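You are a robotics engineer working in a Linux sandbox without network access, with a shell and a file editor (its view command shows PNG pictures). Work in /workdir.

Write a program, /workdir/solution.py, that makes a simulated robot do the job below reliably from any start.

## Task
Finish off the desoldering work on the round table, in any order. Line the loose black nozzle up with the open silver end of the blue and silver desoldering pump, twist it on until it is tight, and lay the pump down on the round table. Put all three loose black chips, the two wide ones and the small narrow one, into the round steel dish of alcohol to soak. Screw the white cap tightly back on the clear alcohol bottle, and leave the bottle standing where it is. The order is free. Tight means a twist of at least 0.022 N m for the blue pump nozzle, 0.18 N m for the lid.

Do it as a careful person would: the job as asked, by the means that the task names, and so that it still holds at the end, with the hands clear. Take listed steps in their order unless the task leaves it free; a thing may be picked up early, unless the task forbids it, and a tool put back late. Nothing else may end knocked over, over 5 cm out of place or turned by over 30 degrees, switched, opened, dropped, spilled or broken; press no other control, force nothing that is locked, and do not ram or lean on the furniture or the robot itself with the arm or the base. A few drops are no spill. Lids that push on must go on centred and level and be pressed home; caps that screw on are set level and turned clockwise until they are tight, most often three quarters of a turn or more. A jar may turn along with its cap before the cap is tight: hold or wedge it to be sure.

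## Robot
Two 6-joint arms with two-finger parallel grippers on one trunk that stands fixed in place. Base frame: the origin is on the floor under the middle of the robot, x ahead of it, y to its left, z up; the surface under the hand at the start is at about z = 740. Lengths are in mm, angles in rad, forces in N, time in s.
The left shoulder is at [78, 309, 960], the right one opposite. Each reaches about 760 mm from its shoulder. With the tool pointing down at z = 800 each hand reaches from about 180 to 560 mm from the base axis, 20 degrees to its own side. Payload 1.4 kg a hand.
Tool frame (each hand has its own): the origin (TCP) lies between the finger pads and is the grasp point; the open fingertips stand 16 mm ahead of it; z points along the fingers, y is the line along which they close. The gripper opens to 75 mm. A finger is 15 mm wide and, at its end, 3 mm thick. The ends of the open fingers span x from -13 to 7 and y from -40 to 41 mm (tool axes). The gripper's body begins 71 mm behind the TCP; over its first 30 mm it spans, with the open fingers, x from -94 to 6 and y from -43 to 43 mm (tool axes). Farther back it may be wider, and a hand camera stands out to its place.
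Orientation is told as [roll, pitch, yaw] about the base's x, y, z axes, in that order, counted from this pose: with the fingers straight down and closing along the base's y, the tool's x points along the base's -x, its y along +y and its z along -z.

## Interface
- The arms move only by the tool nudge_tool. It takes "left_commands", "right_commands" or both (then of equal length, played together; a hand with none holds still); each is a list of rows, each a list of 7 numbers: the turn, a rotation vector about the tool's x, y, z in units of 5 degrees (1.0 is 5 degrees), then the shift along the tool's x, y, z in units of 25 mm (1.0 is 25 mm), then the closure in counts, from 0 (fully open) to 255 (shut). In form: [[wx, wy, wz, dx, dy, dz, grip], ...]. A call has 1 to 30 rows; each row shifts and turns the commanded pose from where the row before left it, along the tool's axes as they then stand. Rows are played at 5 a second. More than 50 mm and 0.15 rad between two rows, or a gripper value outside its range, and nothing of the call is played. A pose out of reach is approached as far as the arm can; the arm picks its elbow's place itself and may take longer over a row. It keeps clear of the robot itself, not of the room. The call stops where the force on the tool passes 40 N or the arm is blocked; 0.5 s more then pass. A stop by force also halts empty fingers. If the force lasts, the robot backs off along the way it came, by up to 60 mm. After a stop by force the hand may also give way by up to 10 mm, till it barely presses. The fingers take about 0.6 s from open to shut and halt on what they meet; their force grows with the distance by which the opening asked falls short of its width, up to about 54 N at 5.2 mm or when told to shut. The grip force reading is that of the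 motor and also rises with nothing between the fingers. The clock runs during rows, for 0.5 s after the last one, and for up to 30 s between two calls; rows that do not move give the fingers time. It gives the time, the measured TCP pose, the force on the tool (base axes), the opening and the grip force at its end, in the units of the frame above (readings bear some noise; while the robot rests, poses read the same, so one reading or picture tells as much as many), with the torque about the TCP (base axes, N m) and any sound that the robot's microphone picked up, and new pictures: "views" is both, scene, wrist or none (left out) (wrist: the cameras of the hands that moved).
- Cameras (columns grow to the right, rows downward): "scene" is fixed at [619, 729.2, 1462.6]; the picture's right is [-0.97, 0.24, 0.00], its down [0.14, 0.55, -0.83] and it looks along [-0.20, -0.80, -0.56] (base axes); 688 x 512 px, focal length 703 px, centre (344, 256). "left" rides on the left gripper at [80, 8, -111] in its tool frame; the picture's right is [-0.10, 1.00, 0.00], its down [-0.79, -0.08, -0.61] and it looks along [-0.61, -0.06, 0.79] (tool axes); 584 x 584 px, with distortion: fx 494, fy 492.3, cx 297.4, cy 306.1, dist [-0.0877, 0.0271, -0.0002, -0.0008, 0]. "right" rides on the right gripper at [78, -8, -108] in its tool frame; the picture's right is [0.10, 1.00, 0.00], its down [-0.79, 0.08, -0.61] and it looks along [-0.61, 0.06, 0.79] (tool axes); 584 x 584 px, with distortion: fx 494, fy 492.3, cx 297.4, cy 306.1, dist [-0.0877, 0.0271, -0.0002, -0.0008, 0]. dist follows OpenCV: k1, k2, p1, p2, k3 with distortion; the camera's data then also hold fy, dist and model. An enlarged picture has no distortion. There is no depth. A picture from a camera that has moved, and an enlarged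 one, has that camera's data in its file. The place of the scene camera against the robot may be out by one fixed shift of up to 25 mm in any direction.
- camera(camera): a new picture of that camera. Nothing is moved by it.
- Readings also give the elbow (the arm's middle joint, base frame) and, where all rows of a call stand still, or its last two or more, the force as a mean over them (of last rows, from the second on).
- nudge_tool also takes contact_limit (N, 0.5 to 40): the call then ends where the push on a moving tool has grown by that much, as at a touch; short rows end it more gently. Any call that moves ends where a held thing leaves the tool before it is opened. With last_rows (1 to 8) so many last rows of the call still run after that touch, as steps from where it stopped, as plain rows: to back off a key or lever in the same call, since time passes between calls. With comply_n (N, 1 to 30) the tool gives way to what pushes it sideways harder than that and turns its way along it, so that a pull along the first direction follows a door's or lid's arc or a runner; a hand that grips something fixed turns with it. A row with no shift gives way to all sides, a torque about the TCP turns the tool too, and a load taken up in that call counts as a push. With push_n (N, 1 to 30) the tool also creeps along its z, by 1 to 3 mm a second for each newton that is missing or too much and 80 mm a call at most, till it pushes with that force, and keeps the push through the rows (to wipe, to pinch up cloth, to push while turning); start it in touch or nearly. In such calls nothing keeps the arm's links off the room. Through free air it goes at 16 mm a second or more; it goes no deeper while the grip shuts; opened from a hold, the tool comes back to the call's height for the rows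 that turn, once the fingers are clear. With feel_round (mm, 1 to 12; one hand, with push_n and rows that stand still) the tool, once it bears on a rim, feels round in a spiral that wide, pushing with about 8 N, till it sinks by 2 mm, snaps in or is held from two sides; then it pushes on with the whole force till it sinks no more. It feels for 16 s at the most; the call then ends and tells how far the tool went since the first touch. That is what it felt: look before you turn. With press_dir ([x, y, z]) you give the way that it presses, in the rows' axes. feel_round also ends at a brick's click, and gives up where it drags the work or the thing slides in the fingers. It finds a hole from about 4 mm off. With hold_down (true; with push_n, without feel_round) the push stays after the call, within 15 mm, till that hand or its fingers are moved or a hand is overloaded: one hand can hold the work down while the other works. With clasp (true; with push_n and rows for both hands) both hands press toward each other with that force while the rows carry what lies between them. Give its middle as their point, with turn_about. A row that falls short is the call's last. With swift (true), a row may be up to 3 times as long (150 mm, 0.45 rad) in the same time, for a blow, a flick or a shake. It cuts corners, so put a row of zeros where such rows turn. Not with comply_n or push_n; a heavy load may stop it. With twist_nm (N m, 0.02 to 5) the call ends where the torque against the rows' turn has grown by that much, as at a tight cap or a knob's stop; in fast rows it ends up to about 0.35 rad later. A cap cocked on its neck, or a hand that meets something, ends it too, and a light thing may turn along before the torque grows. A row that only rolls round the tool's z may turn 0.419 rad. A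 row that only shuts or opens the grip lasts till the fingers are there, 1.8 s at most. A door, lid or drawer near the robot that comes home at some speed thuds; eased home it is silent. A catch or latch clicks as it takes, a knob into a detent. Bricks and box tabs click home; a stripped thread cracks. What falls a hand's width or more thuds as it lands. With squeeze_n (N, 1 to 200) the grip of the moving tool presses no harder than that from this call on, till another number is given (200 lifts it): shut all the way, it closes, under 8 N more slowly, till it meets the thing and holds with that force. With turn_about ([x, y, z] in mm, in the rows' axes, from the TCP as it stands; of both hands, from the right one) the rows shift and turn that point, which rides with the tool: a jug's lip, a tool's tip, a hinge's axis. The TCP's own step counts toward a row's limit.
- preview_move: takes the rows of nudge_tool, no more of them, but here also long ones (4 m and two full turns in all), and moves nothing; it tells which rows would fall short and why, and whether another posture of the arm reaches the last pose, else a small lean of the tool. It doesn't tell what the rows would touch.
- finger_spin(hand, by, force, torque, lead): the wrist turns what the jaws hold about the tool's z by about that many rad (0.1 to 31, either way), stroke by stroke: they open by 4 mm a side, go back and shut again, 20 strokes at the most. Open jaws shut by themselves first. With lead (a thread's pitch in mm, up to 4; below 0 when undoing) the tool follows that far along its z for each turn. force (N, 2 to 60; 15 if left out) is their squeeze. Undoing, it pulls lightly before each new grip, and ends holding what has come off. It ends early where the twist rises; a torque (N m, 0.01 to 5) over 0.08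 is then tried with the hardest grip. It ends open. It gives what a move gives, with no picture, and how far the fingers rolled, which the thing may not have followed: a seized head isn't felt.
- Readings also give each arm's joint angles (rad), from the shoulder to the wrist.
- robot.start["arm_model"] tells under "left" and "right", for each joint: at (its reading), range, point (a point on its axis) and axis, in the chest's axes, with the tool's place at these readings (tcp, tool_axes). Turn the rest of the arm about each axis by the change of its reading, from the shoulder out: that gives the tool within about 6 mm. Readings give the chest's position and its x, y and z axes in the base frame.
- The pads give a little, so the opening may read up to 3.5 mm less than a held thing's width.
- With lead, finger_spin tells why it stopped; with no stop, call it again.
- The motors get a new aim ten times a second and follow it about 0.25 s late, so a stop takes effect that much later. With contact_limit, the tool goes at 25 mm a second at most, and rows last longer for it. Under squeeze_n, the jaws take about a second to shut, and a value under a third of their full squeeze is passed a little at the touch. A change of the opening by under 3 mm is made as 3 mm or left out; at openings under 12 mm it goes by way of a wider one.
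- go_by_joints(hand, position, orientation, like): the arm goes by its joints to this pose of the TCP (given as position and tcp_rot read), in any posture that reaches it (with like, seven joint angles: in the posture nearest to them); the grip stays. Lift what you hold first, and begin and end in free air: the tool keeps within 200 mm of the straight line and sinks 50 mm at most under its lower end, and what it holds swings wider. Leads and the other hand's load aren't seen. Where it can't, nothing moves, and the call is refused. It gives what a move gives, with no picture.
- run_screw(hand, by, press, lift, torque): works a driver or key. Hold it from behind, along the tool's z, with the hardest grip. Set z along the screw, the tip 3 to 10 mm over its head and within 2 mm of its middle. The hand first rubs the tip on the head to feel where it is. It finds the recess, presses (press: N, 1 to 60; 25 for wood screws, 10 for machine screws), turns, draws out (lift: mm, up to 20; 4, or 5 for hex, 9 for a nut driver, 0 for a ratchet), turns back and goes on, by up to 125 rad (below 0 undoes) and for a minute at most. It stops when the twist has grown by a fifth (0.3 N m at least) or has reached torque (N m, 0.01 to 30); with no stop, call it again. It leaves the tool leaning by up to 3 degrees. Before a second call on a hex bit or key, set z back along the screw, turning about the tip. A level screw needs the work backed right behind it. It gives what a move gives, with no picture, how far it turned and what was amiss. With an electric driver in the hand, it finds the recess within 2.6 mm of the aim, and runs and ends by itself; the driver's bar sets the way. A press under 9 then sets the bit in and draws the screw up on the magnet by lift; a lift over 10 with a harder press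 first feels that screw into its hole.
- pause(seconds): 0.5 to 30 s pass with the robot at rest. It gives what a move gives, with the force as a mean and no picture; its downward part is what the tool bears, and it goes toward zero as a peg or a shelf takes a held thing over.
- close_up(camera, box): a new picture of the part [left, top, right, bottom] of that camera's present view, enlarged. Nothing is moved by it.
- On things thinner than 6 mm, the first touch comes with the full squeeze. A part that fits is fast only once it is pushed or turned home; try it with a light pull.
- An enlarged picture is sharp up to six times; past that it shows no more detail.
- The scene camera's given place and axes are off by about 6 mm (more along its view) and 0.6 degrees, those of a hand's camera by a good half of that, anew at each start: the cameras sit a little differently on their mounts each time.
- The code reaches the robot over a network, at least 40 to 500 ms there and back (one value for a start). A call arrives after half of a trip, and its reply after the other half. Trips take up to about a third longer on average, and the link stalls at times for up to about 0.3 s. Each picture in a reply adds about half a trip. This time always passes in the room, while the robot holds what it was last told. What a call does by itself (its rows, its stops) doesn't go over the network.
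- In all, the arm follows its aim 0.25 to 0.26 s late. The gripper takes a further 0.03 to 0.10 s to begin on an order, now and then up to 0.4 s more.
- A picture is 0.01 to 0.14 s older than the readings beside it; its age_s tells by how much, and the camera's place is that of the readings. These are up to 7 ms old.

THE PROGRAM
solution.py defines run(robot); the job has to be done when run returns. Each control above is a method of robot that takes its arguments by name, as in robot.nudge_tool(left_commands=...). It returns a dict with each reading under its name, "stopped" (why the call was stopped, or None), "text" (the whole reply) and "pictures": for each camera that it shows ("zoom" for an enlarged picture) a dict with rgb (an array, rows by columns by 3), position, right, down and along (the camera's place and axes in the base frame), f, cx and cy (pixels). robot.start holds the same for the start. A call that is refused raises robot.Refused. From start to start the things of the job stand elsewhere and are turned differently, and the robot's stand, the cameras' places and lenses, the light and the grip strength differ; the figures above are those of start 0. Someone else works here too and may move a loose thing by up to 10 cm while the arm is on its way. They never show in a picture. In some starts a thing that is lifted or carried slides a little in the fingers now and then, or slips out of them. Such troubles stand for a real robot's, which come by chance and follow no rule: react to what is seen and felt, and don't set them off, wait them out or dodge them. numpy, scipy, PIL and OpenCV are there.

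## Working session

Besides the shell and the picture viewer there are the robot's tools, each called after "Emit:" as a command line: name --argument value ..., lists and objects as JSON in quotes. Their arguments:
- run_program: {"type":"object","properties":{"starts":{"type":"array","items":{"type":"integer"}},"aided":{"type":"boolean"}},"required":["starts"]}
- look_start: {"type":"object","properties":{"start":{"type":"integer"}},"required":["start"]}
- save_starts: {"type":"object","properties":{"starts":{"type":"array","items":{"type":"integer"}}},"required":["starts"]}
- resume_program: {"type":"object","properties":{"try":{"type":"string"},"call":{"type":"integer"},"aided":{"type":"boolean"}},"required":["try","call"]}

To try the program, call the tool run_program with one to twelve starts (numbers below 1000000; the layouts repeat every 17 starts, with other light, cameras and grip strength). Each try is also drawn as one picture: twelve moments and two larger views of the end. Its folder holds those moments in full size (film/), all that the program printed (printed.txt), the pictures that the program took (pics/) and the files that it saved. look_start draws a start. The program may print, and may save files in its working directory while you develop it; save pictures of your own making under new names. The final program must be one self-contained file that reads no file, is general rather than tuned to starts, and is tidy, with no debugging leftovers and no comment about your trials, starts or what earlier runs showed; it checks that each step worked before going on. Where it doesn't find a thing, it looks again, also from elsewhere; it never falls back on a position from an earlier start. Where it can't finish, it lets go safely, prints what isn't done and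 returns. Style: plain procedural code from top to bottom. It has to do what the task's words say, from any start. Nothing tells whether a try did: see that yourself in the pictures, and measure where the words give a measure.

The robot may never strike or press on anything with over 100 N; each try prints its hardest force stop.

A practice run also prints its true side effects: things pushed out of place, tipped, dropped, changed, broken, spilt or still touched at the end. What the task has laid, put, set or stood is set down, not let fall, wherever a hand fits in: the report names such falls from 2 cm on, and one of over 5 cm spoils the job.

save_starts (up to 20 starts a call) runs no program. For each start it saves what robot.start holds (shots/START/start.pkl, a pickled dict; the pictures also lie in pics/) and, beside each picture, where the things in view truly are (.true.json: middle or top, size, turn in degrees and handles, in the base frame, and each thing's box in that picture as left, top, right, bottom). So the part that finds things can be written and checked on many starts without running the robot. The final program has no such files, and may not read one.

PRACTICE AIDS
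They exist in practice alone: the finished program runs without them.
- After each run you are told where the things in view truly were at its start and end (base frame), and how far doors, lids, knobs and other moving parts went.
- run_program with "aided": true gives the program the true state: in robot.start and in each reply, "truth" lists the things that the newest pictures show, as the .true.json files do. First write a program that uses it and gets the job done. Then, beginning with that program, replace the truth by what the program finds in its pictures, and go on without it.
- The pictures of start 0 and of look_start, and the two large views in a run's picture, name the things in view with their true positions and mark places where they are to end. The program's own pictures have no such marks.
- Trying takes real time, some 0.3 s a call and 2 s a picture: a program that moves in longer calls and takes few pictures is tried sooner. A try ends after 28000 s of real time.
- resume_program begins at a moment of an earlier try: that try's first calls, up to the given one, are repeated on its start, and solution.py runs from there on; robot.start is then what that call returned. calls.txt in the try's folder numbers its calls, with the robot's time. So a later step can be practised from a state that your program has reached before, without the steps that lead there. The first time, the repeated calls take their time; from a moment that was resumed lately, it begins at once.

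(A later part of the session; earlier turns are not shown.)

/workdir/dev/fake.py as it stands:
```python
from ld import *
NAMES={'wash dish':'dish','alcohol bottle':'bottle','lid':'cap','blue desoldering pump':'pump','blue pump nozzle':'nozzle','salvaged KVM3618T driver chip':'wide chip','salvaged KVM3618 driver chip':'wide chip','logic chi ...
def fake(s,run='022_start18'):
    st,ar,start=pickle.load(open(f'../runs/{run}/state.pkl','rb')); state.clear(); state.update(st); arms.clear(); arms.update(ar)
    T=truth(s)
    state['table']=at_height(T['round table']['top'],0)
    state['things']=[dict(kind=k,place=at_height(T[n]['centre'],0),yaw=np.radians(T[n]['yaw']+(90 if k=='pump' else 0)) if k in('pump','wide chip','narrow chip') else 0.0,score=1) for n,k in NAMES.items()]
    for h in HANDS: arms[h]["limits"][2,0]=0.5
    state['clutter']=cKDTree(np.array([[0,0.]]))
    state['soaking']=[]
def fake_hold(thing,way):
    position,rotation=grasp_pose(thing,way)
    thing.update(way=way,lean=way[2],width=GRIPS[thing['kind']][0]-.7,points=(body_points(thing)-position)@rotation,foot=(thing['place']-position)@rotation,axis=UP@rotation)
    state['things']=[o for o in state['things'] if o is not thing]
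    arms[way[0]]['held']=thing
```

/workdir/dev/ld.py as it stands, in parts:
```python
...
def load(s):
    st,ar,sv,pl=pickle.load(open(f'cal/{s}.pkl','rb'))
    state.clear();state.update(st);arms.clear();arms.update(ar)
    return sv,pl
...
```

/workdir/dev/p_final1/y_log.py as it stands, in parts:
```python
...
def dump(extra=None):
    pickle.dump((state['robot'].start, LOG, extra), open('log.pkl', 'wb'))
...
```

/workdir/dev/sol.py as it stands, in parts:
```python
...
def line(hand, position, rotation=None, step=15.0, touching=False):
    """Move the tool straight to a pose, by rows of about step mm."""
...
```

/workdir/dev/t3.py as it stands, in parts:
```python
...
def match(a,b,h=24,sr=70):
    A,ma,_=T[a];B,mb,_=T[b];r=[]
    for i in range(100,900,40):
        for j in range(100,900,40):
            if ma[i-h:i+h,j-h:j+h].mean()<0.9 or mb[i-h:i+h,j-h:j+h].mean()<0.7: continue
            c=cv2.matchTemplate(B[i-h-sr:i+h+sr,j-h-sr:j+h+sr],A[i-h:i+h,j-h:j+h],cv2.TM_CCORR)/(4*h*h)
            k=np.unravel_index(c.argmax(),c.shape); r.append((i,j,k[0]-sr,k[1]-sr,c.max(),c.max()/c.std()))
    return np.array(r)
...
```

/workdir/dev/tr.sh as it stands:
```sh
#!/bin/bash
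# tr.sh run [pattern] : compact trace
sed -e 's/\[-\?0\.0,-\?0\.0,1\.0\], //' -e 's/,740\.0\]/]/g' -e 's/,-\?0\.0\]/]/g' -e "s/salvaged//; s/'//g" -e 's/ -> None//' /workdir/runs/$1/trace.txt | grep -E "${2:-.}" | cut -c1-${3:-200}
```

```bash
cd /workdir/dev; cat > t100.py <<'E'
import os,re,numpy as np
np.set_printoptions(precision=2,suppress=True,linewidth=200)
allrows=[]
for run in sorted(os.listdir('../runs')):
    if run[:3]<'034' or not os.path.exists(f'../runs/{run}/trace.txt'): continue
    T=[]
    for l in open(f'../runs/{run}/trace.txt'):
        m=re.match(r'\[(\d+) .*touch (\w+) cap from (\S+) miss (\S+) foot (\S+) F',l)
        if m: T.append((m[2],np.array(eval(m[3])),np.array(eval(m[4])),np.array(eval(m[5]))))
        if 'seat_cap' in l and 'RAISED' not in l: break
    P=[t for t in T if 6<t[1][2]<12.5 and t[3][2]>860]
    if not P: continue
    M=np.array([t[2][:2] for t in P]); F=np.array([t[1][:2] for t in P])
    allrows.append((run,len(P),M,F))
    if len(P)>=9: print(run,P[0][0],len(P),'mean miss',M.mean(0),'sd',M.std(0),'mean from',F.mean(0),'sd',F.std(0), 'drift',(M-F).mean(0),(M-F).std(0))
for pre in ('034','035','036','038','042','044'):
    n=[r[1] for r in allrows if r[0][:3]==pre]; print(pre,n,np.mean(n))
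E
python3 t100.py
```

```text
034_start64 left 9 mean miss [0.67 0.  ] sd [0.28 0.69] mean from [ 0.02 -0.17] sd [0.56 0.64] drift [0.64 0.17] [0.56 1.3 ]
034_start67 left 10 mean miss [ 0.12 -0.38] sd [0.81 0.78] mean from [0.01 0.  ] sd [1.07 0.84] drift [ 0.11 -0.38] [1.05 1.4 ]
034_start68 left 9 mean miss [ 0.18 -0.19] sd [0.58 0.62] mean from [0.01 0.06] sd [0.38 0.55] drift [ 0.17 -0.24] [0.62 0.83]
034_start74 left 11 mean miss [ 0.93 -0.42] sd [0.38 0.79] mean from [ 0.02 -0.09] sd [0.47 0.55] drift [ 0.91 -0.33] [0.66 1.3 ]
035_start76 left 11 mean miss [ 0.14 -0.22] sd [0.65 0.82] mean from [0.15 0.17] sd [0.8  0.77] drift [-0.01 -0.4 ] [1.17 1.46]
035_start80 left 35 mean miss [ 0.64 -0.39] sd [0.67 0.75] mean from [0.05 0.15] sd [0.6  0.79] drift [ 0.59 -0.55] [0.93 1.44]
035_start81 left 32 mean miss [ 0.79 -0.1 ] sd [0.79 0.79] mean from [ 0.07 -0.06] sd [0.81 0.71] drift [ 0.72 -0.03] [1.09 1.38]
035_start83 left 9 mean miss [ 1.37 -0.53] sd [0.68 0.6 ] mean from [-0.04  0.07] sd [0.71 0.77] drift [ 1.41 -0.6 ] [1.07 1.26]
035_start84 left 12 mean miss [ 0.47 -0.7 ] sd [0.65 0.9 ] mean from [0.33 0.21] sd [0.64 0.91] drift [ 0.13 -0.9 ] [0.78 1.78]
036_start87 left 12 mean miss [ 0.91 -0.13] sd [0.45 0.56] mean from [-0.18  0.08] sd [0.5  0.61] drift [ 1.09 -0.2 ] [0.68 1.14]
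036_start88 left 18 mean miss [ 0.81 -0.57] sd [0.71 0.59] mean from [0.11 0.17] sd [0.46 0.6 ] drift [ 0.69 -0.74] [0.9  1.08]
036_start90 left 12 mean miss [ 0.89 -0.26] sd [0.3  0.72] mean from [0.13 0.13] sd [0.42 0.64] drift [ 0.76 -0.38] [0.44 1.29]
038_start141 left 37 mean miss [ 0.65 -0.46] sd [0.72 0.69] mean from [0.02 0.14] sd [0.69 0.63] drift [ 0.63 -0.6 ] [1.15 1.18]
038_start143 left 11 mean miss [ 0.57 -0.36] sd [0.61 0.98] mean from [-0.09  0.17] sd [0.77 0.58] drift [ 0.66 -0.54] [0.92 1.48]
038_start146 left 11 mean miss [ 0.66 -0.54] sd [0.62 0.77] mean from [-0.15  0.35] sd [0.32 0.63] drift [ 0.81 -0.88] [0.81 1.36]
038_start149 left 9 mean miss [ 0.59 -0.33] sd [0.51 0.8 ] mean from [-0.03  0.27] sd [0.81 0.78] drift [ 0.62 -0.6 ] [1.16 1.54]
042_start316 left 13 mean miss [ 0.78 -0.7 ] sd [0.65 0.74] mean from [0.08 0.3 ] sd [0.57 0.64] drift [ 0.7 -1. ] [0.88 1.27]
042_start335 left 12 mean miss [0.41 0.08] sd [0.68 1.18] mean from [ 0.   -0.16] sd [0.36 0.64] drift [0.41 0.24] [0.72 1.75]
044_start217 left 12 mean miss [ 0.55 -0.16] sd [0.75 0.41] mean from [0.12 0.07] sd [0.44 0.34] drift [ 0.43 -0.23] [0.83 0.58]
044_start343 left 10 mean miss [ 0.5  -0.42] sd [0.82 0.62] mean from [ 0.17 -0.06] sd [0.79 0.37] drift [ 0.33 -0.36] [1.29 0.68]
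044_start345 left 59 mean miss [ 0.91 -0.28] sd [0.51 0.37] mean from [ 0.1  -0.03] sd [0.48 0.35] drift [ 0.82 -0.25] [0.63 0.58]
044_start348 left 12 mean miss [0.4  0.05] sd [0.65 0.39] mean from [-0.22 -0.01] sd [0.45 0.28] drift [0.62 0.06] [0.8  0.49]
044_start352 left 12 mean miss [ 0.72 -0.53] sd [0.59 0.62] mean from [0.07 0.04] sd [0.4  0.33] drift [ 0.66 -0.58] [0.51 0.82]
044_start356 left 17 mean miss [ 0.62 -0.35] sd [0.7  0.39] mean from [ 0.08 -0.26] sd [0.64 0.44] drift [ 0.54 -0.09] [0.91 0.64]
034 [5, 9, 5, 6, 10, 9, 7, 6, 5, 2, 4, 11] 6.583333333333333
035 [2, 11, 2, 6, 5, 35, 32, 2, 9, 12, 8, 2] 10.5
036 [12, 18, 1, 12, 2, 6, 7, 2, 7, 2, 7, 2] 6.5
038 [6, 37, 3, 11, 5, 5, 11, 2, 3, 9, 2, 5] 8.25
042 [6, 2, 1, 8, 5, 13, 5, 6, 3, 12] 6.1
044 [12, 2, 2, 2, 3, 10, 59, 12, 12, 17] 13.1
```

```bash
cd /workdir/dev; cat > t101.py <<'E'
import os,re,numpy as np,cv2
np.set_printoptions(precision=2,suppress=True,linewidth=200)
rows=[];ends=[]
for run in sorted(os.listdir('../runs')):
    if run[:3]<'034' or not os.path.exists(f'../runs/{run}/trace.txt'): continue
    T=[];end=None
    for l in open(f'../runs/{run}/trace.txt'):
        m=re.match(r'\[(\d+) .*touch (\w+) cap from (\S+) miss (\S+) foot (\S+) F',l)
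        if m: T.append((m[2],np.array(eval(m[3])),np.array(eval(m[4])),np.array(eval(m[5]))))
        if 'seat_cap' in l:
            if 'RAISED' not in l: end=np.array(eval(l.split('->')[1].split()[1]))
            break
    P=[t for t in T if 6<t[1][2]<12.5 and t[3][2]>860]
    if not P: continue
    for k,t in enumerate(P):
        sp=0.25*(k//5)*np.array([np.cos(2.4*k),np.sin(2.4*k)])
        ok=end is not None and k==len(P)-1
        rows.append((run[:3]>='044',ok,*(t[1][:2]+sp),*(t[2][:2]+sp),t[2][2],t[0]=='left'))
    if end is not None: ends.append((*end,*P[-1][2],len(P)))
R=np.array(rows,float);E=np.array(ends)
print(len(R),R[:,1].sum(),R[:,7].mean())
ok=R[:,1]>0
print('from ok',R[ok,2:4].mean(0),R[ok,2:4].std(0),'fail',R[~ok,2:4].mean(0),R[~ok,2:4].std(0))
print('miss ok',R[ok,4:7].mean(0),R[ok,4:7].std(0),'fail',R[~ok,4:7].mean(0),R[~ok,4:7].std(0))
print('end',E.mean(0),E.std(0))
ims=[]
for c in (2,4):
  im=np.full((600,600,3),255,np.uint8)
  for k in range(-3,4):
    cv2.line(im,(300+k*90,0),(300+k*90,600),(200,200,200) if k else (0,0,0),1); cv2.line(im,(0,300+k*90),(600,300+k*90),(200,200,200) if k else (0,0,0),1)
  for o in (0,1):
   for r in R[R[:,1]==o]:
    j=np.random.randn(2)*0.03
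    cv2.circle(im,(int(300+90*(r[c]+j[0])),int(300-90*(r[c+1]+j[1]))),5 if r[1] else 3,(0,160,0) if r[1] else (0,0,255),-1 if not r[0] else 1)
  ims.append(im)
cv2.imwrite('/tmp/pecks.png',np.hstack(ims))
E
python3 t101.py
```

```text
Traceback (most recent call last):
  File "/workdir/dev/t101.py", line 11, in <module>
    if 'RAISED' not in l: end=np.array(eval(l.split('->')[1].split()[1]))
                                            ~~~~~~~~~~~~~^^^
IndexError: list index out of range
```

View /tmp/pecks.png

```text
The path /tmp/pecks.png does not exist. Please provide a valid path.
```

```bash
cd /workdir/dev; grep -h seat_cap ../runs/044*/trace.txt ../runs/034*/trace.txt| head -5; sed -i "s/l.split('->')\[1\].split()\[1\]/l.split()[-1]/; s/if 'seat_cap' in l:/if '] seat_cap' in l:/" t101.py; python3 t101.py
```

```text
[130 182.8] seat_cap -> None [0.8,-1.0,123.4]
[54 106.3] seat_cap -> None [0.0,-0.7,122.6]
[56 117.1] seat_cap -> None [1.3,-0.8,122.8]
[55 108.3] seat_cap -> None [0.5,-0.1,122.3]
[61 115.3] seat_cap -> None [0.4,-0.5,121.9]
577 70.0 1.0
from ok [ 0.44 -0.41] [0.68 0.69] fail [0.05 0.09] [0.72 0.74]
miss ok [ 0.5  -0.39  1.71] [0.68 0.68 1.33] fail [ 0.68 -0.41  4.17] [0.81 0.85 1.6 ]
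end [  0.54  -0.48 122.08   0.42  -0.37   1.71   7.61] [0.57 0.59 0.74 0.59 0.57 1.33 7.05]
```

View /tmp/pecks.png

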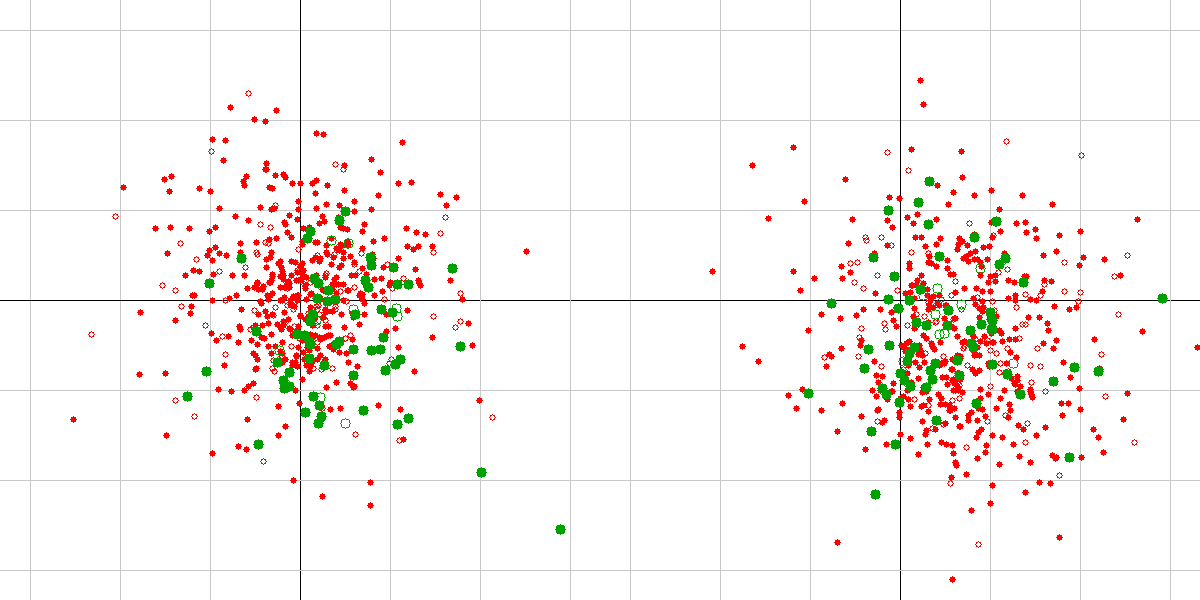

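```bash
cd /workdir/dev; cat ld.py | head -40; cat > t102.py <<'E'
import os,re,numpy as np,pickle
from scipy.spatial.transform import Rotation
np.set_printoptions(precision=2,suppress=True,linewidth=200)
out=[]
for run in sorted(os.listdir('../runs')):
    if run[:3]<'034' or not os.path.exists(f'../runs/{run}/trace.txt'): continue
    T=[];end=None
    for l in open(f'../runs/{run}/trace.txt'):
        m=re.match(r'\[(\d+) .*touch (\w+) cap from (\S+) miss (\S+) foot (\S+) F',l)
        if m: T.append((int(m[1]),np.array(eval(m[3])),np.array(eval(m[4])),np.array(eval(m[5]))))
        if '] seat_cap' in l:
            if 'RAISED' not in l: end=np.array(eval(l.split()[-1])); break
            T.append(None)
    if end is None: continue
    P=[];k=0
    for t in T:
        if t is None: k=0; continue
        if 6<t[1][2]<12.5 and t[3][2]>860:
            P.append((*t,k)); k+=1
    try: start,LOG,_=pickle.load(open(f'../runs/{run}/log.pkl','rb'))
    except Exception as e: continue
    r=LOG[P[-1][0]-1][2]
    R=Rotation.from_euler('xyz',r['left_tcp_rot']).as_matrix()@np.diag([-1.,1,-1])
    yaw=np.arctan2(-R[0,1],R[1,1]); p=np.array(r['left_position']); b=np.arctan2(p[1]-309,p[0]-78)
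    out.append((run,yaw,b,end,P))
pickle.dump(out,open('/tmp/pk.pkl','wb'))
def rot(v,a): return np.array([v[0]*np.cos(a)+v[1]*np.sin(a),-v[0]*np.sin(a)+v[1]*np.cos(a)])
for name,f in (('base',lambda o:0),('yaw',lambda o:o[1]),('bearing',lambda o:o[2])):
    E=np.array([rot(o[3],f(o)) for o in out]); F=np.array([rot(o[4][-1][1][:2]+0.25*(o[4][-1][4]//5)*np.array([np.cos(2.4*o[4][-1][4]),np.sin(2.4*o[4][-1][4])]),f(o)) for o in out])
    print(name,len(E),'end',E.mean(0),E.std(0),'from',F.mean(0),F.std(0),'corr',[round(np.corrcoef(E[:,i],F[:,i])[0,1],2) for i in (0,1)])
print(np.array([(o[1],o[2]) for o in out]).T)
for o in out:
    if len(o[4])>15: print(o[0],len(o[4]),o[3],o[4][-1][1],o[4][-1][4])
E
python3 t102.py
```

```text
from sol import *
import sol,pickle,json,sys,time,os,glob
np.set_printoptions(precision=2,suppress=True,linewidth=200)
def load(s):
    st,ar,sv,pl=pickle.load(open(f'cal/{s}.pkl','rb'))
    state.clear();state.update(st);arms.clear();arms.update(ar)
    return sv,pl
def truth(s):
    return {t['name']:t for t in json.load(open(f'../shots/{s%17}/pics/000_scene.true.json'))['things']}
STARTS=sorted(int(f[4:-4]) for f in glob.glob('cal/*.pkl'))
def save(ims,cols,name='v.png'):
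    ims=[np.dstack([i]*3) if i.ndim==2 else i for i in ims]
    h=max(i.shape[0] for i in ims);w=max(i.shape[1] for i in ims)
    M=np.zeros(((len(ims)+cols-1)//cols*h,cols*w,3),np.uint8)
    for k,i in enumerate(ims): M[k//cols*h:k//cols*h+i.shape[0],k%cols*w:k%cols*w+i.shape[1]]=np.clip(i,0,255)
    cv2.imwrite(name,M[:,:,::-1])
def loadp(s):
    sv,pl=load(s)
    a,b=[prepare(v) for v in sv[1:]],[prepare(dict(v,width=75)) for v in pl]
    state['table']=find_rings(a+b,[(0,283)],state['table'],45,2.0)[0]
    return a,b
def replay(run, state_file='state.pkl'):
    """restore calibration of a run, give function to get registered view of LOG entry"""
    st,ar,start=pickle.load(open(f'../runs/{run}/{state_file}','rb')); state.clear(); state.update(st); arms.clear(); arms.update(ar)
    start,LOG,extra=pickle.load(open(f'../runs/{run}/log.pkl','rb'))
    return LOG,extra
def logview(LOG,i,hand):
    name,a,r,pics=LOG[i]
    rd={}
    for e in LOG[:i+1]: rd.update(e[2])
    state['readings']=rd
    v=make_view(list(pics.values())[0])
    if hand=='scene': return dict(v,C=state['scene']['C'],R=state['scene']['R'])
    arms[hand]['fix']=(np.zeros(3),np.zeros(3))
    return dict(v,**camera_pose(hand,*tool_pose(hand)),hand=hand,q=read_joints(hand),width=opening(hand))
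def pictures(LOG):
    return [(i,e[0],e[1].get('camera')) for i,e in enumerate(LOG) if e[3]]
def draw(v,origin,axis,shape,scale=1,reach=None,gain=1):
    im=cv2.resize(np.clip(v['rgb']*float(gain),0,255).astype(np.uint8),None,fx=scale,fy=scale,interpolation=cv2.INTER_CUBIC)
    P,D=outline(v,origin,axis,shape)
base 71 end [ 0.55 -0.48] [0.57 0.58] from [ 0.44 -0.41] [0.68 0.69] corr [np.float64(0.05), np.float64(-0.18)]
yaw 71 end [0.69 0.2 ] [0.6  0.57] from [0.57 0.14] [0.7  0.68] corr [np.float64(-0.01), np.float64(-0.09)]
bearing 71 end [ 0.67 -0.23] [0.58 0.6 ] from [ 0.54 -0.22] [0.67 0.71] corr [np.float64(0.13), np.float64(-0.19)]
[[-1.28 -1.29 -0.86 -0.62 -1.08 -1.   -0.88 -1.2  -1.08 -0.84 -1.19 -0.89 -1.09 -1.12 -0.91 -0.88 -0.6  -1.28 -1.29 -0.86 -0.6  -1.08 -0.99 -0.72 -1.21 -1.07 -0.83 -1.19 -0.89 -1.09 -1.03 -0.92
  -0.88 -0.61 -1.28 -1.29 -0.83 -1.19 -0.89 -1.09 -1.12 -0.92 -0.89 -0.61 -1.27 -1.3  -0.86 -0.61 -1.29 -1.3  -1.3  -1.29 -0.88 -1.07 -1.1  -1.13 -0.89 -0.62 -1.08 -0.91 -1.28 -1.29 -0.89 -0.91
  -0.61 -0.74 -1.11 -1.19 -1.06 -1.28 -1.08]
 [-0.36 -0.07 -0.54 -0.6  -0.42 -0.47 -0.44 -0.35 -0.28 -0.58 -0.2  -0.33 -0.41 -0.42 -0.33 -0.32 -0.59 -0.36 -0.08 -0.54 -0.6  -0.42 -0.47 -0.44 -0.36 -0.28 -0.58 -0.21 -0.33 -0.42 -0.42 -0.33
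  -0.32 -0.59 -0.36 -0.07 -0.59 -0.21 -0.32 -0.42 -0.42 -0.33 -0.32 -0.59 -0.36 -0.08 -0.54 -0.6  -0.08 -0.08 -0.07 -0.08 -0.44 -0.28 -0.42 -0.42 -0.31 -0.6  -0.42 -0.33 -0.36 -0.07 -0.32 -0.33
  -0.6  -0.44 -0.28 -0.21 -0.42 -0.36 -0.42]]
035_start80 35 [  0.3  -0.9 122.1] [ 0.5 -1.8  8.5] 34
035_start81 32 [ -0.2  -0.2 121.4] [ 2.1 -1.3  9. ] 31
036_start88 18 [  0.6   0.3 122.2] [-0.5 -1.1  8.3] 17
038_start141 37 [  0.7  -1.2 120.1] [-0.5  0.2  7.4] 36
044_start345 59 [  1.1  -0.4 122. ] [ 0.7 -0.9  8. ] 14
044_start356 17 [  0.1  -0.9 121.5] [ 0.5 -0.7  9. ] 16
```

```bash
cd /workdir/dev; cat > t103.py <<'E'
import pickle,numpy as np
from scipy.optimize import minimize
np.set_printoptions(precision=2,suppress=True,linewidth=200)
out=pickle.load(open('/tmp/pk.pkl','rb'))
def rot(v,a): return np.array([v[0]*np.cos(a)+v[1]*np.sin(a),-v[0]*np.sin(a)+v[1]*np.cos(a)])
X=[];y=[];K=[]
for run,yaw,b,end,P in out:
    for i,(n,fr,miss,foot,k) in enumerate(P):
        sp=0.25*(k//5)*np.array([np.cos(2.4*k),np.sin(2.4*k)])
        X.append([1,*rot(fr,b),*rot(sp,b),fr[2]-9,k%3==0,np.sum((fr[:2]+sp)**2)]); y.append(i==len(P)-1);K.append(k)
X=np.array(X,float);y=np.array(y,float);K=np.array(K)
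w=np.zeros(X.shape[1])
for _ in range(30):
    p=1/(1+np.exp(-X@w)); H=X.T@(X*(p*(1-p))[:,None]); w+=np.linalg.solve(H,X.T@(y-p))
print('1 fr_r fr_t aim_r aim_t z first r2');print(w);print(np.sqrt(np.diag(np.linalg.inv(H))))
for m in range(3): print(m,y[K%3==m].mean(),(K%3==m).sum())
for k in range(0,20): print(k,int(y[K==k].sum()),(K==k).sum(),end=' | ')
E
python3 t103.py
```

```text
1 fr_r fr_t aim_r aim_t z first r2
[-3.05  2.07 -0.94  0.22 -0.06 -2.31 -0.98 -0.18]
[0.3  0.34 0.28 0.59 0.55 0.27 0.43 0.12]
0 0.05069124423963134 217
1 0.17475728155339806 206
2 0.14201183431952663 169
0 2 72 | 1 17 70 | 2 4 53 | 3 1 49 | 4 9 48 | 5 7 39 | 6 4 32 | 7 2 28 | 8 4 26 | 9 2 22 | 10 4 20 | 11 7 16 | 12 1 9 | 13 1 8 | 14 1 7 | 15 0 6 | 16 1 6 | 17 1 5 | 18 0 4 | 19 0 4 | 
```

```bash
cd /workdir/dev; cat > t103.py <<'E'
import pickle,numpy as np,cv2
np.set_printoptions(precision=2,suppress=True,linewidth=200)
out=pickle.load(open('/tmp/pk.pkl','rb'))
def rot(v,a): return np.array([v[0]*np.cos(a)+v[1]*np.sin(a),-v[0]*np.sin(a)+v[1]*np.cos(a)])
X=[];y=[];K=[];M=[];second=0
for run,yaw,b,end,P in out:
    Q=[p for p in P if p[3][2]-p[2][2]>864]; second+=len(P)-len(Q)
    for i,(n,fr,miss,foot,_) in enumerate(Q):
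        k=i%36
        sp=0.25*(k//5)*np.array([np.cos(2.4*k),np.sin(2.4*k)])
        X.append([1,*rot(fr,b),*rot(sp,b),fr[2]-9,k%3==0,np.sum((fr[:2]+sp)**2)]); y.append(i==len(Q)-1);K.append(k);M.append([*rot(fr[:2]+sp,b),*rot(miss[:2]+sp,b),miss[2],run[:3]>='044'])
X=np.array(X,float);y=np.array(y,float);K=np.array(K);M=np.array(M)
print(len(y),y.sum(),second)
w=np.zeros(X.shape[1])
for _ in range(30):
    p=1/(1+np.exp(-X@w)); H=X.T@(X*(p*(1-p))[:,None]); w+=np.linalg.solve(H,X.T@(y-p))
print('1 fr_r fr_t aim_r aim_t z first r2');print(w);print(np.sqrt(np.diag(np.linalg.inv(H))))
for m in range(3): print(m,y[K%3==m].mean(),(K%3==m).sum())
print('ok',M[y>0].mean(0),M[y>0].std(0));print('no',M[y==0].mean(0),M[y==0].std(0))
print(np.histogram(M[y==0,4],np.arange(0,9,.5))[0]);print(np.histogram(M[y>0,4],np.arange(0,9,.5))[0])
ims=[]
for c in (0,2):
  im=np.full((500,500,3),255,np.uint8)
  for k in range(-3,4):
    cv2.line(im,(250+k*80,0),(250+k*80,600),(200,200,200) if k else (0,0,0),1); cv2.line(im,(0,250+k*80),(600,250+k*80),(200,200,200) if k else (0,0,0),1)
  for o in (0,1):
   for r in M[y==o]:
    cv2.circle(im,(int(250+80*(r[c])),int(250-80*(r[c+1]))),4 if o else 2,(0,160,0) if o else (0,0,255),-1 if not r[5] else 1)
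  ims.append(im)
cv2.imwrite('/tmp/pecks.png',np.hstack(ims))
E
python3 t103.py
```

```text
512 71.0 80
1 fr_r fr_t aim_r aim_t z first r2
[-2.    0.52 -0.27  0.45 -0.75 -0.21  0.63 -0.16]
[0.22 0.26 0.22 0.43 0.41 0.21 0.27 0.13]
0 0.17733990147783252 203
1 0.1497005988023952 167
2 0.07042253521126761 142
ok [ 0.14 -0.04  0.46 -0.31  0.95  0.14] [0.63 0.62 0.48 0.7  1.13 0.35]
no [-0.01  0.12  0.82 -0.16  4.35  0.24] [0.7  0.7  0.85 0.79 0.86 0.42]
[  0   0   0   2   1  12  64  61  94 103  75  17   5   4   2   1   0]
[ 8 13 12 15  7  3  1  0  0  0  0  0  0  0  0  0  0]
```

View /tmp/pecks.png

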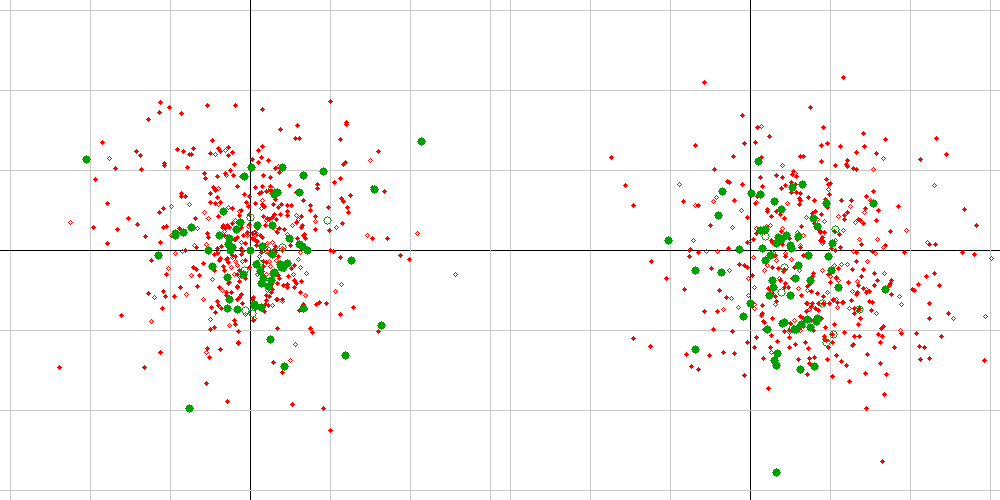

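```bash
cd /workdir/dev; ./tr.sh 044_start345 'fit_round|seat_cap' 170 | sed -n '1,60p' | awk '/24.85/ || /seat_cap/ || NR%4==0' | cut -c1-150 | head -40; echo; cat ../runs/044_start348/printed.txt; ./tr.sh 044_start348 'pump|RAISED|STOP|SOUND' 190 | head -40
```

```text
[44 109.5] fit_round -> [[449.3,224.4], 0.68] (whole, 24.85, 70.1) d=[-0.16,0.44]
[45 109.5] fit_round -> [[-1.2,-0.1,18.9], [-0.19,0.0,-0.98], 1.0] (far, 13.6, 15.5) d=[-2.5,-0.1,1.1]
[48 112.9] fit_round -> [[449.5,224.5], 0.72] (whole, 24.85, 70.1) d=[0.12,0.1]
[65 132.4] fit_round -> [[449.4,224.6], 0.67] (whole, 24.85, 70.1) d=[-0.07,0.1]
[66 132.4] fit_round -> [[-1.4,-0.1,19.1], [-0.18,0.0,-0.98], 1.0] (far, 13.6, 15.5) d=[-0.09,-0.0,0.11]
[92 165.8] fit_round -> [[449.4,224.5], 0.68] (whole, 24.85, 70.1) d=[0.05,-0.04]
[110 187.5] fit_round -> [[449.6,224.5], 0.68] (whole, 24.85, 70.1) d=[0.14,0.03]
[111 187.5] fit_round -> [[-1.5,-0.1,19.3], [-0.17,0.0,-0.98], 1.0] (far, 13.6, 15.5) d=[-0.03,0.0,0.03]
[130 211.3] fit_round -> [[449.5,224.5], 0.65] (whole, 24.85, 70.1) d=[-0.08,-0.08]
[151 236.9] fit_round -> [[449.7,224.5], 0.71] (whole, 24.85, 70.1) d=[0.15,0.04]
[152 236.9] fit_round -> [[-1.6,-0.1,19.3], [-0.17,-0.0,-0.99], 1.0] (far, 13.6, 15.5) d=[-0.03,-0.01,0.03]
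[175 263.9] fit_round -> [[449.6,224.5], 0.72] (whole, 24.85, 70.1) d=[-0.02,-0.03]
[194 285.6] fit_round -> [[449.6,224.5], 0.69] (whole, 24.85, 70.1) d=[-0.02,-0.0]
[195 285.6] fit_round -> [[-1.6,-0.1,19.3], [-0.17,-0.0,-0.99], 1.0] (far, 13.6, 15.5) d=[-0.01,-0.01,0.01]
[212 306.2] fit_round -> [[449.6,224.5], 0.68] (whole, 24.85, 70.1) d=[-0.0,-0.0]
[236 332.6] fit_round -> [[449.7,224.5], 0.69] (whole, 24.85, 70.1) d=[0.05,0.0]
[237 332.6] fit_round -> [[-1.6,-0.1,19.3], [-0.17,-0.0,-0.99], 0.96] (far, 13.6, 15.5) d=[-0.01,0.01,0.01]
[259 358.5] fit_round -> [[449.7,224.5], 0.69] (whole, 24.85, 70.1) d=[0.0,-0.02]
[282 384.3] fit_round -> [[449.7,224.5], 0.7] (whole, 24.85, 70.1) d=[0.02,0.03]
[283 384.3] fit_round -> [[-1.6,-0.1,19.3], [-0.17,-0.0,-0.99], 1.0] (far, 13.6, 15.5) d=[-0.01,-0.0,0.01]
[308 416.4] seat_cap RAISED Trouble("the cap does not sink onto the bottles neck")
[393 616.6] fit_round -> [[380.2,-98.8,941.9], [0.01,0.01,1.0], 0.68] (whole, 9.25, 0) d=[-0.08,0.11,-0.15]
[420 672.5] fit_round -> [[379.7,-100.1,942.8], [0.01,-0.02,1.0], 0.97] (near, 9.84, 0) d=[-0.07,0.01,-0.58]
[551 934.3] fit_round -> [[449.9,224.3], 0.72] (whole, 24.85, 70.1) d=[-0.15,0.33]
[552 934.3] fit_round -> [[0.8,-0.1,19.2], [-0.2,-0.0,-0.98], 0.98] (far, 13.6, 15.5) d=[-1.2,-0.1,1.3]
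[555 937.8] fit_round -> [[449.9,224.3], 0.72] (whole, 24.85, 70.1) d=[-0.09,0.04]
[576 961.6] fit_round -> [[449.8,224.5], 0.66] (whole, 24.85, 70.1) d=[-0.04,0.11]
[577 961.6] fit_round -> [[0.6,-0.1,19.4], [-0.19,-0.0,-0.98], 0.98] (far, 13.6, 15.5) d=[-0.06,0.01,0.08]
[595 983.2] fit_round -> [[449.8,224.5], 0.69] (whole, 24.85, 70.1) d=[-0.04,0.06]
[610 1000.9] fit_round -> [[449.9,224.5], 0.7] (whole, 24.85, 70.1) d=[0.11,-0.04]
[611 1000.9] fit_round -> [[0.5,-0.1,19.5], [-0.19,-0.0,-0.98], 0.98] (far, 13.6, 15.5) d=[-0.04,-0.02,0.04]
[632 1025.3] fit_round -> [[449.8,224.5], 0.7] (whole, 24.85, 70.1) d=[-0.04,0.02]
[646 1042.9] seat_cap [1.1,-0.4,122.0]
[653 1057.5] fit_round -> [[450.0,225.0], 0.65] (whole, 24.85, 70.1) d=[0.16,0.48]
[683 1105.1] fit_round -> [[455.9,226.4,862.0], [0.0,-0.01,1.0], 0.72] (sides, 13.8, 2, 14) d=[1.7,1.2,-0.1]

An attempt to screw the nozzle on the pump failed: the pump slipped out of the left hand.
An attempt to put a wide chip into the dish failed: the fingers missed the wide chip.
An attempt to screw the nozzle on the pump failed: the pump slipped out of the left hand.
All steps are done.
[27 49.9] find -> (pump, [461.5,-10.7], 0.67, 0.74) 
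[194 256.7] STOP stopped in row 8 (right hand): the torque grew by the amount asked; the commanded pose is 
[201 263.6] STOP stopped in row 2 (right hand): the torque grew by the amount asked; the commanded pose is 
[210 282.4] best_way (pump, [461.5,-10.7], 0.67, 0.74) ... -> [left, 3.14, 0.0] 
[232 319.5] refine_flat -> (pump, [457.1,-12.4], 0.63, 0.39) d=[-4.3,-1.7] dyaw=-0.04
[240 327.6] pick_up (pump, [461.5,-10.7], 0.67, 0.74) [left, 3.14, 0.0] w=18.0 foot=[28.4,-0.1,16.8]
[241 331.6] STOP stopped in row 7 (left hand): the held thing left the tool; the commanded pose is now the 
[281 406.4] find -> (pump, [446.0,-27.0], 0.67, 0.63) 
[291 437.8] pick_up RAISED Trouble(the fingers missed the wide chip)
[319 491.0] find -> (pump, [446.0,-26.9], 0.67, 0.64) 
[376 595.1] best_way (pump, [446.0,-26.9], 0.67, 0.64) ... -> [left, 3.14, 0.0] 
[397 634.8] refine_flat -> (pump, [442.6,-28.9], 0.67, 0.41) d=[-3.4,-1.9] dyaw=0.00
[407 644.8] pick_up (pump, [446.0,-26.9], 0.67, 0.64) [left, 3.14, 0.0] w=18.3 foot=[28.6,0.1,17.4]
[408 649.0] STOP stopped in row 9 (left hand): the held thing left the tool; the commanded pose is now the 
[446 725.8] find -> (pump, [427.5,-31.8], 0.63, 0.68) 
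[474 783.0] best_way (pump, [427.5,-31.8], 0.63, 0.68) ... -> [left, 3.14, 0.0] 
[495 820.7] refine_flat -> (pump, [424.4,-33.1], 0.63, 0.41) d=[-3.1,-1.2] dyaw=0.00
[503 829.2] pick_up (pump, [427.5,-31.8], 0.63, 0.68) [left, 3.14, 0.0] w=18.0 foot=[28.0,0.1,16.6]
[562 935.6] STOP stopped in row 7 (right hand): the torque grew by the amount asked; the commanded pose is 
[572 945.3] STOP stopped in row 3 (right hand): the torque grew by the amount asked; the commanded pose is 
[586 977.5] touch left pump from [0.6,-1.0,10.6] miss [0.4,-0.5,5.7] foot [454.9,-31.9,744.2] F [-0.9, -0.4, 2.6]
```

```bash
cd /workdir/dev; for r in 044_start217 044_start332 044_start316; do echo $r; cat ../runs/$r/printed.txt; ./tr.sh $r 'ARRIVAL|plan_tight|RAISED' 230; done; cat p/i_space.py | sed -n 55,116p
```

```text
044_start217
An attempt to screw the cap on the bottle failed: the right hand did not get where it was sent.
All steps are done.
[134 192.1] plan_tightening -> ... [left, 1.68, 1.3, [1.46, 0.66]]
[192 266.5] ARRIVAL right [-1.2,-1.5,-11.7] 8 [attempt, close_bottle, tighten_cap, settle] [0.79, 1.35, 0.61, -0.09, 0.88, -0.24] [11.1, 10.5, -3.2]
[455 786.6] plan_tightening -> ... [left, 1.68, 1.3, [1.46, 0.66]]
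044_start332
An attempt to put a wide chip into the dish failed: the wide chip is not where it was.
All steps are done.
[60 126.7] plan_tightening -> ... [left, 1.29, 1.15, [2.0, 0.6]]
[263 495.1] pick_up RAISED Trouble(the wide chip is not where it was)
044_start316
All steps are done.
[58 114.9] plan_tightening -> ... [left, 1.5, 1.3, [1.84, 0.51]]
    points = grid[::2, ::2][other[::2, ::2] > 0]
    tubes = obstacles()
    apart = np.linalg.norm(points[:, None, :2] - tubes[:, :2], axis=2) > tubes[:, 3] + np.clip(0.7 * tubes[:, 4], 6, 35)
    state["clutter"] = cKDTree(points[apart.all(1) & (edge_room(points) > 18), :2])


def clutter_room(points):
    """How far the low ones of some points stay from the clutter."""
    return state["clutter"].query(points[points[:, 2] < TABLE_Z + CLUTTER_HEIGHT, :2])[0].min(initial=np.inf)


def raised(hand, q, level):
    position, rotation = true_chain(hand, q)[:2]
    return q if position[2] >= level else solve_joints(hand, np.r_[position[:2], level], rotation, q, margin=0.08)[0]


def hand_and_load(hand):
    """Points all over a hand and what it holds, in its tool frame."""
    held = arms[hand]["held"]
    return np.vstack([hand_points(opening(hand))] + ([held["points"]] if held else []))


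def placed_at(points, position, rotation):
    return position + points @ rotation.T


def go(hand, q):
    """Go up, across and down to the joint readings q, no higher than it takes to pass over everything."""
    if q is None:
        raise Trouble(f"the {hand} arm cannot reach a place it needs")
    other = other_than(hand)
    other_hand = [[x, y, -np.inf, 8, z - TABLE_Z] for x, y, z in placed_at(hand_and_load(other)[::3], *tool_pose(other))]
    tubes = np.vstack([obstacles(), other_hand, [0, 0, -np.inf, np.inf, CLUTTER_HEIGHT]])
    points, start, options = hand_and_load(hand), read_joints(hand), []
    for level in np.arange(TABLE_Z + 60, TABLE_Z + 320, 20):
        first, last = raised(hand, start, level), raised(hand, q, level)
        free = min(room(placed_at(points, *true_chain(hand, joints)[:2]), tubes) for joints in np.linspace(first, last, 30))
        options.append((free, first, last))
        if free > 18:
            break
    free, first, last = max(options, key=lambda option: round(option[0]))
    if free < 0:
        raise Trouble(f"the way of the {hand} hand is blocked")
    if first is not start:
        line(hand, *true_chain(hand, first)[:2])
    swing(hand, last, 0.6 if arms[hand]["held"] else 1.0)
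    if last is not q:
        line(hand, *true_chain(hand, q)[:2])
    check_arrival(hand, true_chain(hand, q)[0], 30)


def travel(hand, position, rotation):
    forget_fix(hand)
    go(hand, posture(hand, position, rotation, 0.01))


def park(hand):
    """Swing an arm out to its side, where it hides none of the table from the scene camera."""
    if norm(tool_pose(hand)[0] - true_chain(hand, PARKED)[0]) > 30:
        go(hand, PARKED)
```

```bash
cd /workdir/dev; cat calls.py; ./tr.sh 044_start217 '' 200 | awk -F'[][ ]' '$2>=134 && $2<=194' | cut -c1-200; python3 - <<'E'
import pickle,numpy as np
np.set_printoptions(precision=1,suppress=True,linewidth=200)
start,LOG,_=pickle.load(open('../runs/044_start217/log.pkl','rb'))
for i in range(176,193):
    n,a,r,p=LOG[i]
    rows=a.get('right_commands')
    print(i,n,len(rows) if rows else '', (np.array(rows)[:,3:6].sum(0)*25 if rows else ''),r.get('right_position'),r.get('right_joint angles'),r.get('right_force'),r.get('right_grip_width'))
E
```

```text
from ld import *
run=sys.argv[1]; LOG,F=replay(run); rd={}
want=set()
for a in sys.argv[3:]:
    lo,hi=map(int,a.split('-')); want|=set(range(lo,hi+1))
hands={'l':['left'],'r':['right'],'b':['left','right']}[sys.argv[2]]
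for i,(n,a,r,p) in enumerate(LOG):
    rd.update(r)
    if i not in want: continue
    state['readings']=rd
    rows={k[0]:(len(v),v[-1][6]) for k,v in a.items() if 'commands' in k}
    s=f"{i} {n[:5]} {rows} {[v for k,v in a.items() if 'commands' not in k and k!='box']}"
    if n=='nudge_tool':
        for h in hands: s+=f" | {h[0]} {np.round(tool_pose(h)[0],1)} w{rd[h+'_grip_width']} g{rd[h+'_grip_force']} F{rd[h+'_force']}"
    s+=' '+' '.join(l[:100] for l in r['text'].split('\n') if l.strip() and not any(l.startswith(x) for x in('left_','right_','chest','time','taken','left joints allow','right joints allow')) and 'times;' not in l)
    print(s.replace("'",''))
[134 192.1] plan_tightening -> ... [left, 1.68, 1.3, [1.46, 0.66]]
[137 197.0] fit_round -> [[490.7,275.8], 0.78] (whole, 24.85, 70.1) d=[0.17,0.82]
[147 213.8] fit_round -> [[491.9,271.6,862.9], [0.01,-0.01,1.0], 0.88] (sides, 13.8, 2, 14) d=[1.2,-4.3,0.9]
[150 216.2] fit_round -> [[490.3,272.1,861.7], [0.01,-0.01,1.0], 0.79] (sides, 13.8, 2, 14) d=[-1.6,0.6,-1.2]
[154 222.2] twist -> False [0.66, 0.33] F=[-9.0, -13.6, 3.2] Mz=0.1 off=[-1.7,0.8,0.6] yaw=0.67 []
[159 227.0] fit_round -> [[494.4,274.3,863.8], [0.0,-0.01,1.0], 0.72] (sides, 13.8, 2, 14) d=[4.1,2.2,2.1]
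[163 233.9] twist -> False [0.66, 0.33] F=[-5.6, -9.7, 0.5] Mz=0.09 off=[-4.0,0.5,-2.7] yaw=0.68 []
[168 238.6] fit_round -> [[492.6,275.2,860.5], [0.01,-0.02,1.0], 0.76] (sides, 13.8, 2, 14) d=[-1.9,1.0,-3.3]
[173 245.4] twist -> False [0.66, 0.33] F=[-2.5, -5.1, 3.4] Mz=0.12 off=[-2.0,-1.0,-2.9] yaw=0.68 []
[178 249.3] fit_round -> [[493.6,274.9,861.5], [0.01,-0.01,1.0], 0.68] (sides, 13.8, 2, 14) d=[1.0,-0.3,1.0]
[181 254.8] twist -> False [0.66, 0.33] F=[-6.5, -10.8, 2.4] Mz=0.11 off=[-1.3,-0.3,1.4] yaw=0.67 []
[186 259.6] fit_round -> [[494.3,275.1,861.4], [0.0,-0.01,1.0], 0.78] (sides, 13.8, 2, 14) d=[0.73,0.21,-0.08]
[192 266.5] ARRIVAL right [-1.2,-1.5,-11.7] 8 [attempt, close_bottle, tighten_cap, settle] [0.79, 1.35, 0.61, -0.09, 0.88, -0.24] [11.1, 10.5, -3.2]
176 camera   None None None None
177 close_up   None None None None
178 nudge_tool 1 [ 1.  -2.8 -1.4] [496.7, 274.4, 889.6] [0.785, 1.319, 0.0, 0.639, -0.11, 0.885, -0.239] [-2.7, -2.3, 1.4] 54.8
179 nudge_tool 1 [0 0 0] [497.3, 274.0, 889.4] [0.784, 1.326, 0.0, 0.627, -0.101, 0.881, -0.241] [-7.3, -6.8, 1.2] 26.4
180 nudge_tool 7 [0.8 3.1 6. ] [495.2, 279.3, 888.2] [0.984, 1.18, 0.0, 0.939, -0.319, 1.838, 0.045] [-6.5, -10.8, 2.4] 26.4
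181 nudge_tool 1 [0 0 0] [495.0, 279.9, 889.1] [0.984, 1.18, 0.0, 0.937, -0.319, 1.836, 0.045] [0.4, -0.1, 0.3] 54.4
182 nudge_tool 7 [-0.4 -4.4 -4.2] [496.2, 273.7, 883.5] [0.785, 1.333, 0.0, 0.627, -0.098, 0.885, -0.239] [-5.5, -5.2, -0.3] 54.4
183 nudge_tool 1 [-16.9  -1.   -0.8] [498.1, 275.6, 892.8] [0.785, 1.333, 0.0, 0.6, -0.089, 0.885, -0.239] [3.4, 2.8, -1.0] 54.4
184 camera   None None None None
185 close_up   None None None None
186 nudge_tool 1 [16.2  2.   1.3] [497.6, 273.4, 883.1] [0.784, 1.339, 0.0, 0.616, -0.091, 0.885, -0.25] [8.0, 7.4, -0.6] 54.4
187 nudge_tool 1 [-16.5  -1.1  -0.9] [496.6, 274.2, 885.2] [0.785, 1.333, 0.0, 0.618, -0.089, 0.885, -0.244] [-2.0, -1.4, -1.6] 54.4
188 nudge_tool 1 [ 8.1 -0.2  0.5] [495.6, 273.0, 877.6] [0.785, 1.333, 0.0, 0.646, -0.112, 0.885, -0.244] [-7.8, -7.4, -0.6] 54.4
189 nudge_tool 2 [-10.   -1.9  -0.4] [499.4, 279.5, 913.4] [0.787, 1.323, 0.0, 0.565, -0.077, 0.887, -0.241] [2.7, 2.8, -0.6] 54.4
190 nudge_tool 4 [32.8  3.3  0.1] [496.8, 273.1, 873.9] [0.784, 1.354, 0.0, 0.609, -0.086, 0.885, -0.246] [5.2, 5.5, -0.1] 54.4
191 nudge_tool 2 [-21.1  -0.2  -1.5] [496.4, 273.5, 876.2] [0.785, 1.351, 0.0, 0.613, -0.091, 0.885, -0.239] [11.1, 10.5, -3.2] 54.4
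192 nudge_tool   [496.1, 273.6, 875.8] [0.785, 1.351, 0.0, 0.613, -0.091, 0.885, -0.239] [6.2, 6.2, -3.0] 54.4
```

```bash
cd /workdir/dev; cat lay.py; ls lay; grep -n "reached(" p/*.py; cat ed.py; cat t96.py | head -20
```

```text
from fake import *
import sol
def lay(s):
    st,ar=pickle.load(open(f'lay/{s}.pkl','rb')); state.clear(); state.update(st); arms.clear(); arms.update(ar)
    state['readings']={h+'_grip_width':20 for h in HANDS}; state['soaking']=[]; state['failed']=[]
0.pkl
1.pkl
10.pkl
11.pkl
12.pkl
13.pkl
14.pkl
15.pkl
16.pkl
2.pkl
3.pkl
4.pkl
5.pkl
6.pkl
7.pkl
8.pkl
9.pkl
p/l_screw.py:22:def reached(hand, hold, point, yaws, back):
p/l_screw.py:46:    return longest_stroke(yaws, reached(hand, hold_of(lean, [0, 0, TIP]), point, yaws, 30))
p/m_cap.py:59:             for yaw in yaws[reached(holder, BOTTLE_HOLD, body, yaws, STAND_OFF)]]
p/m_cap.py:64:        allowed = reached(turner, wrench, neck, yaws, STAND_OFF) & [room(points, tubes) > 12 for points in hands]
def sub(f,a,b,n=1):
    f='/workdir/dev/p/'+f
    s=open(f).read(); assert s.count(a)>=1,(f,a)
    assert n!=1 or s.count(a)==1,(f,a,s.count(a))
    open(f,'w').write(s.replace(a,b))
def func(f,name,text):
    """replace a top-level function"""
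    import re
    f='/workdir/dev/p/'+f
    s=open(f).read(); a=s.index('def '+name+'('); m=re.search(r'\n\n\n(?=\S)|\n\n\n\Z|\n*\Z',s[a:]); b=a+m.start()
    open(f,'w').write(s[:a]+text.strip('\n')+s[b:])
from lay import *
import time
from multiprocessing import Pool
def one(s):
    lay(s); state['soaking']=np.zeros(len(FLOOR_POINTS),np.float32); dish=thing_of('dish'); out=f"{s:2d} r{norm((dish['place']-arms['right']['points'][0])[:2]):.0f}"
    im=np.full((300,300,3),255,np.uint8); cv2.circle(im,(150,150),123,(0,0,0),1); pts=[]
    for k,kind in enumerate(('wide chip','wide chip','narrow chip')):
        chip=min(things_of(kind), key=lambda chip: cheapest(chip, chip_ways(chip, dish))[0])
        way=cheapest(chip,chip_ways(chip,dish))[1]; hand=way[0]
        p,R=grasp_pose(chip,way)
        chip.update(way=way,lean=way[2],width=span(chip,way)-.8,foot=(chip['place']-p)@R)
        state['things']=[t for t in state['things'] if t is not chip]
        t=time.time(); pos,rot,patch=plan_release(chip,dish); t=time.time()-t
        P=placed_at((chip_points(chip)-p)@R,pos,rot); c=(P-dish['place'])[:,:2]
        ov=np.mean(cKDTree(np.reshape(pts,(-1,2))).query(c)[0]<3); pts.append(c)
        state['soaking']+=patch
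        wall=np.array([[*dish['place'][:2],DISH_INNER,*SIZES['dish']]])
        out+=f" | {hand[0]} pl{way[2]:.2f} rl{np.arccos(-rot[2,2]):.2f} b{rot[2,1]:.2f} ov{ov:.2f} w{room(placed_at(hand_points(chip['width']+6),pos,rot),wall):.1f} fall{P[:,2].mean()-743.5:.0f} q{posture(hand,pos+65*UP,rot)[2]:.2f}"
        cv2.polylines(im,[cv2.convexHull((150-3*c[:,::-1]).astype(np.int32))],True,[(255,0,0),(0,150,0),(0,0,255)][k],2)
    cv2.putText(im,str(s),(3,20),0,.7,(0,0,0),2); print(out,flush=True); return im
```

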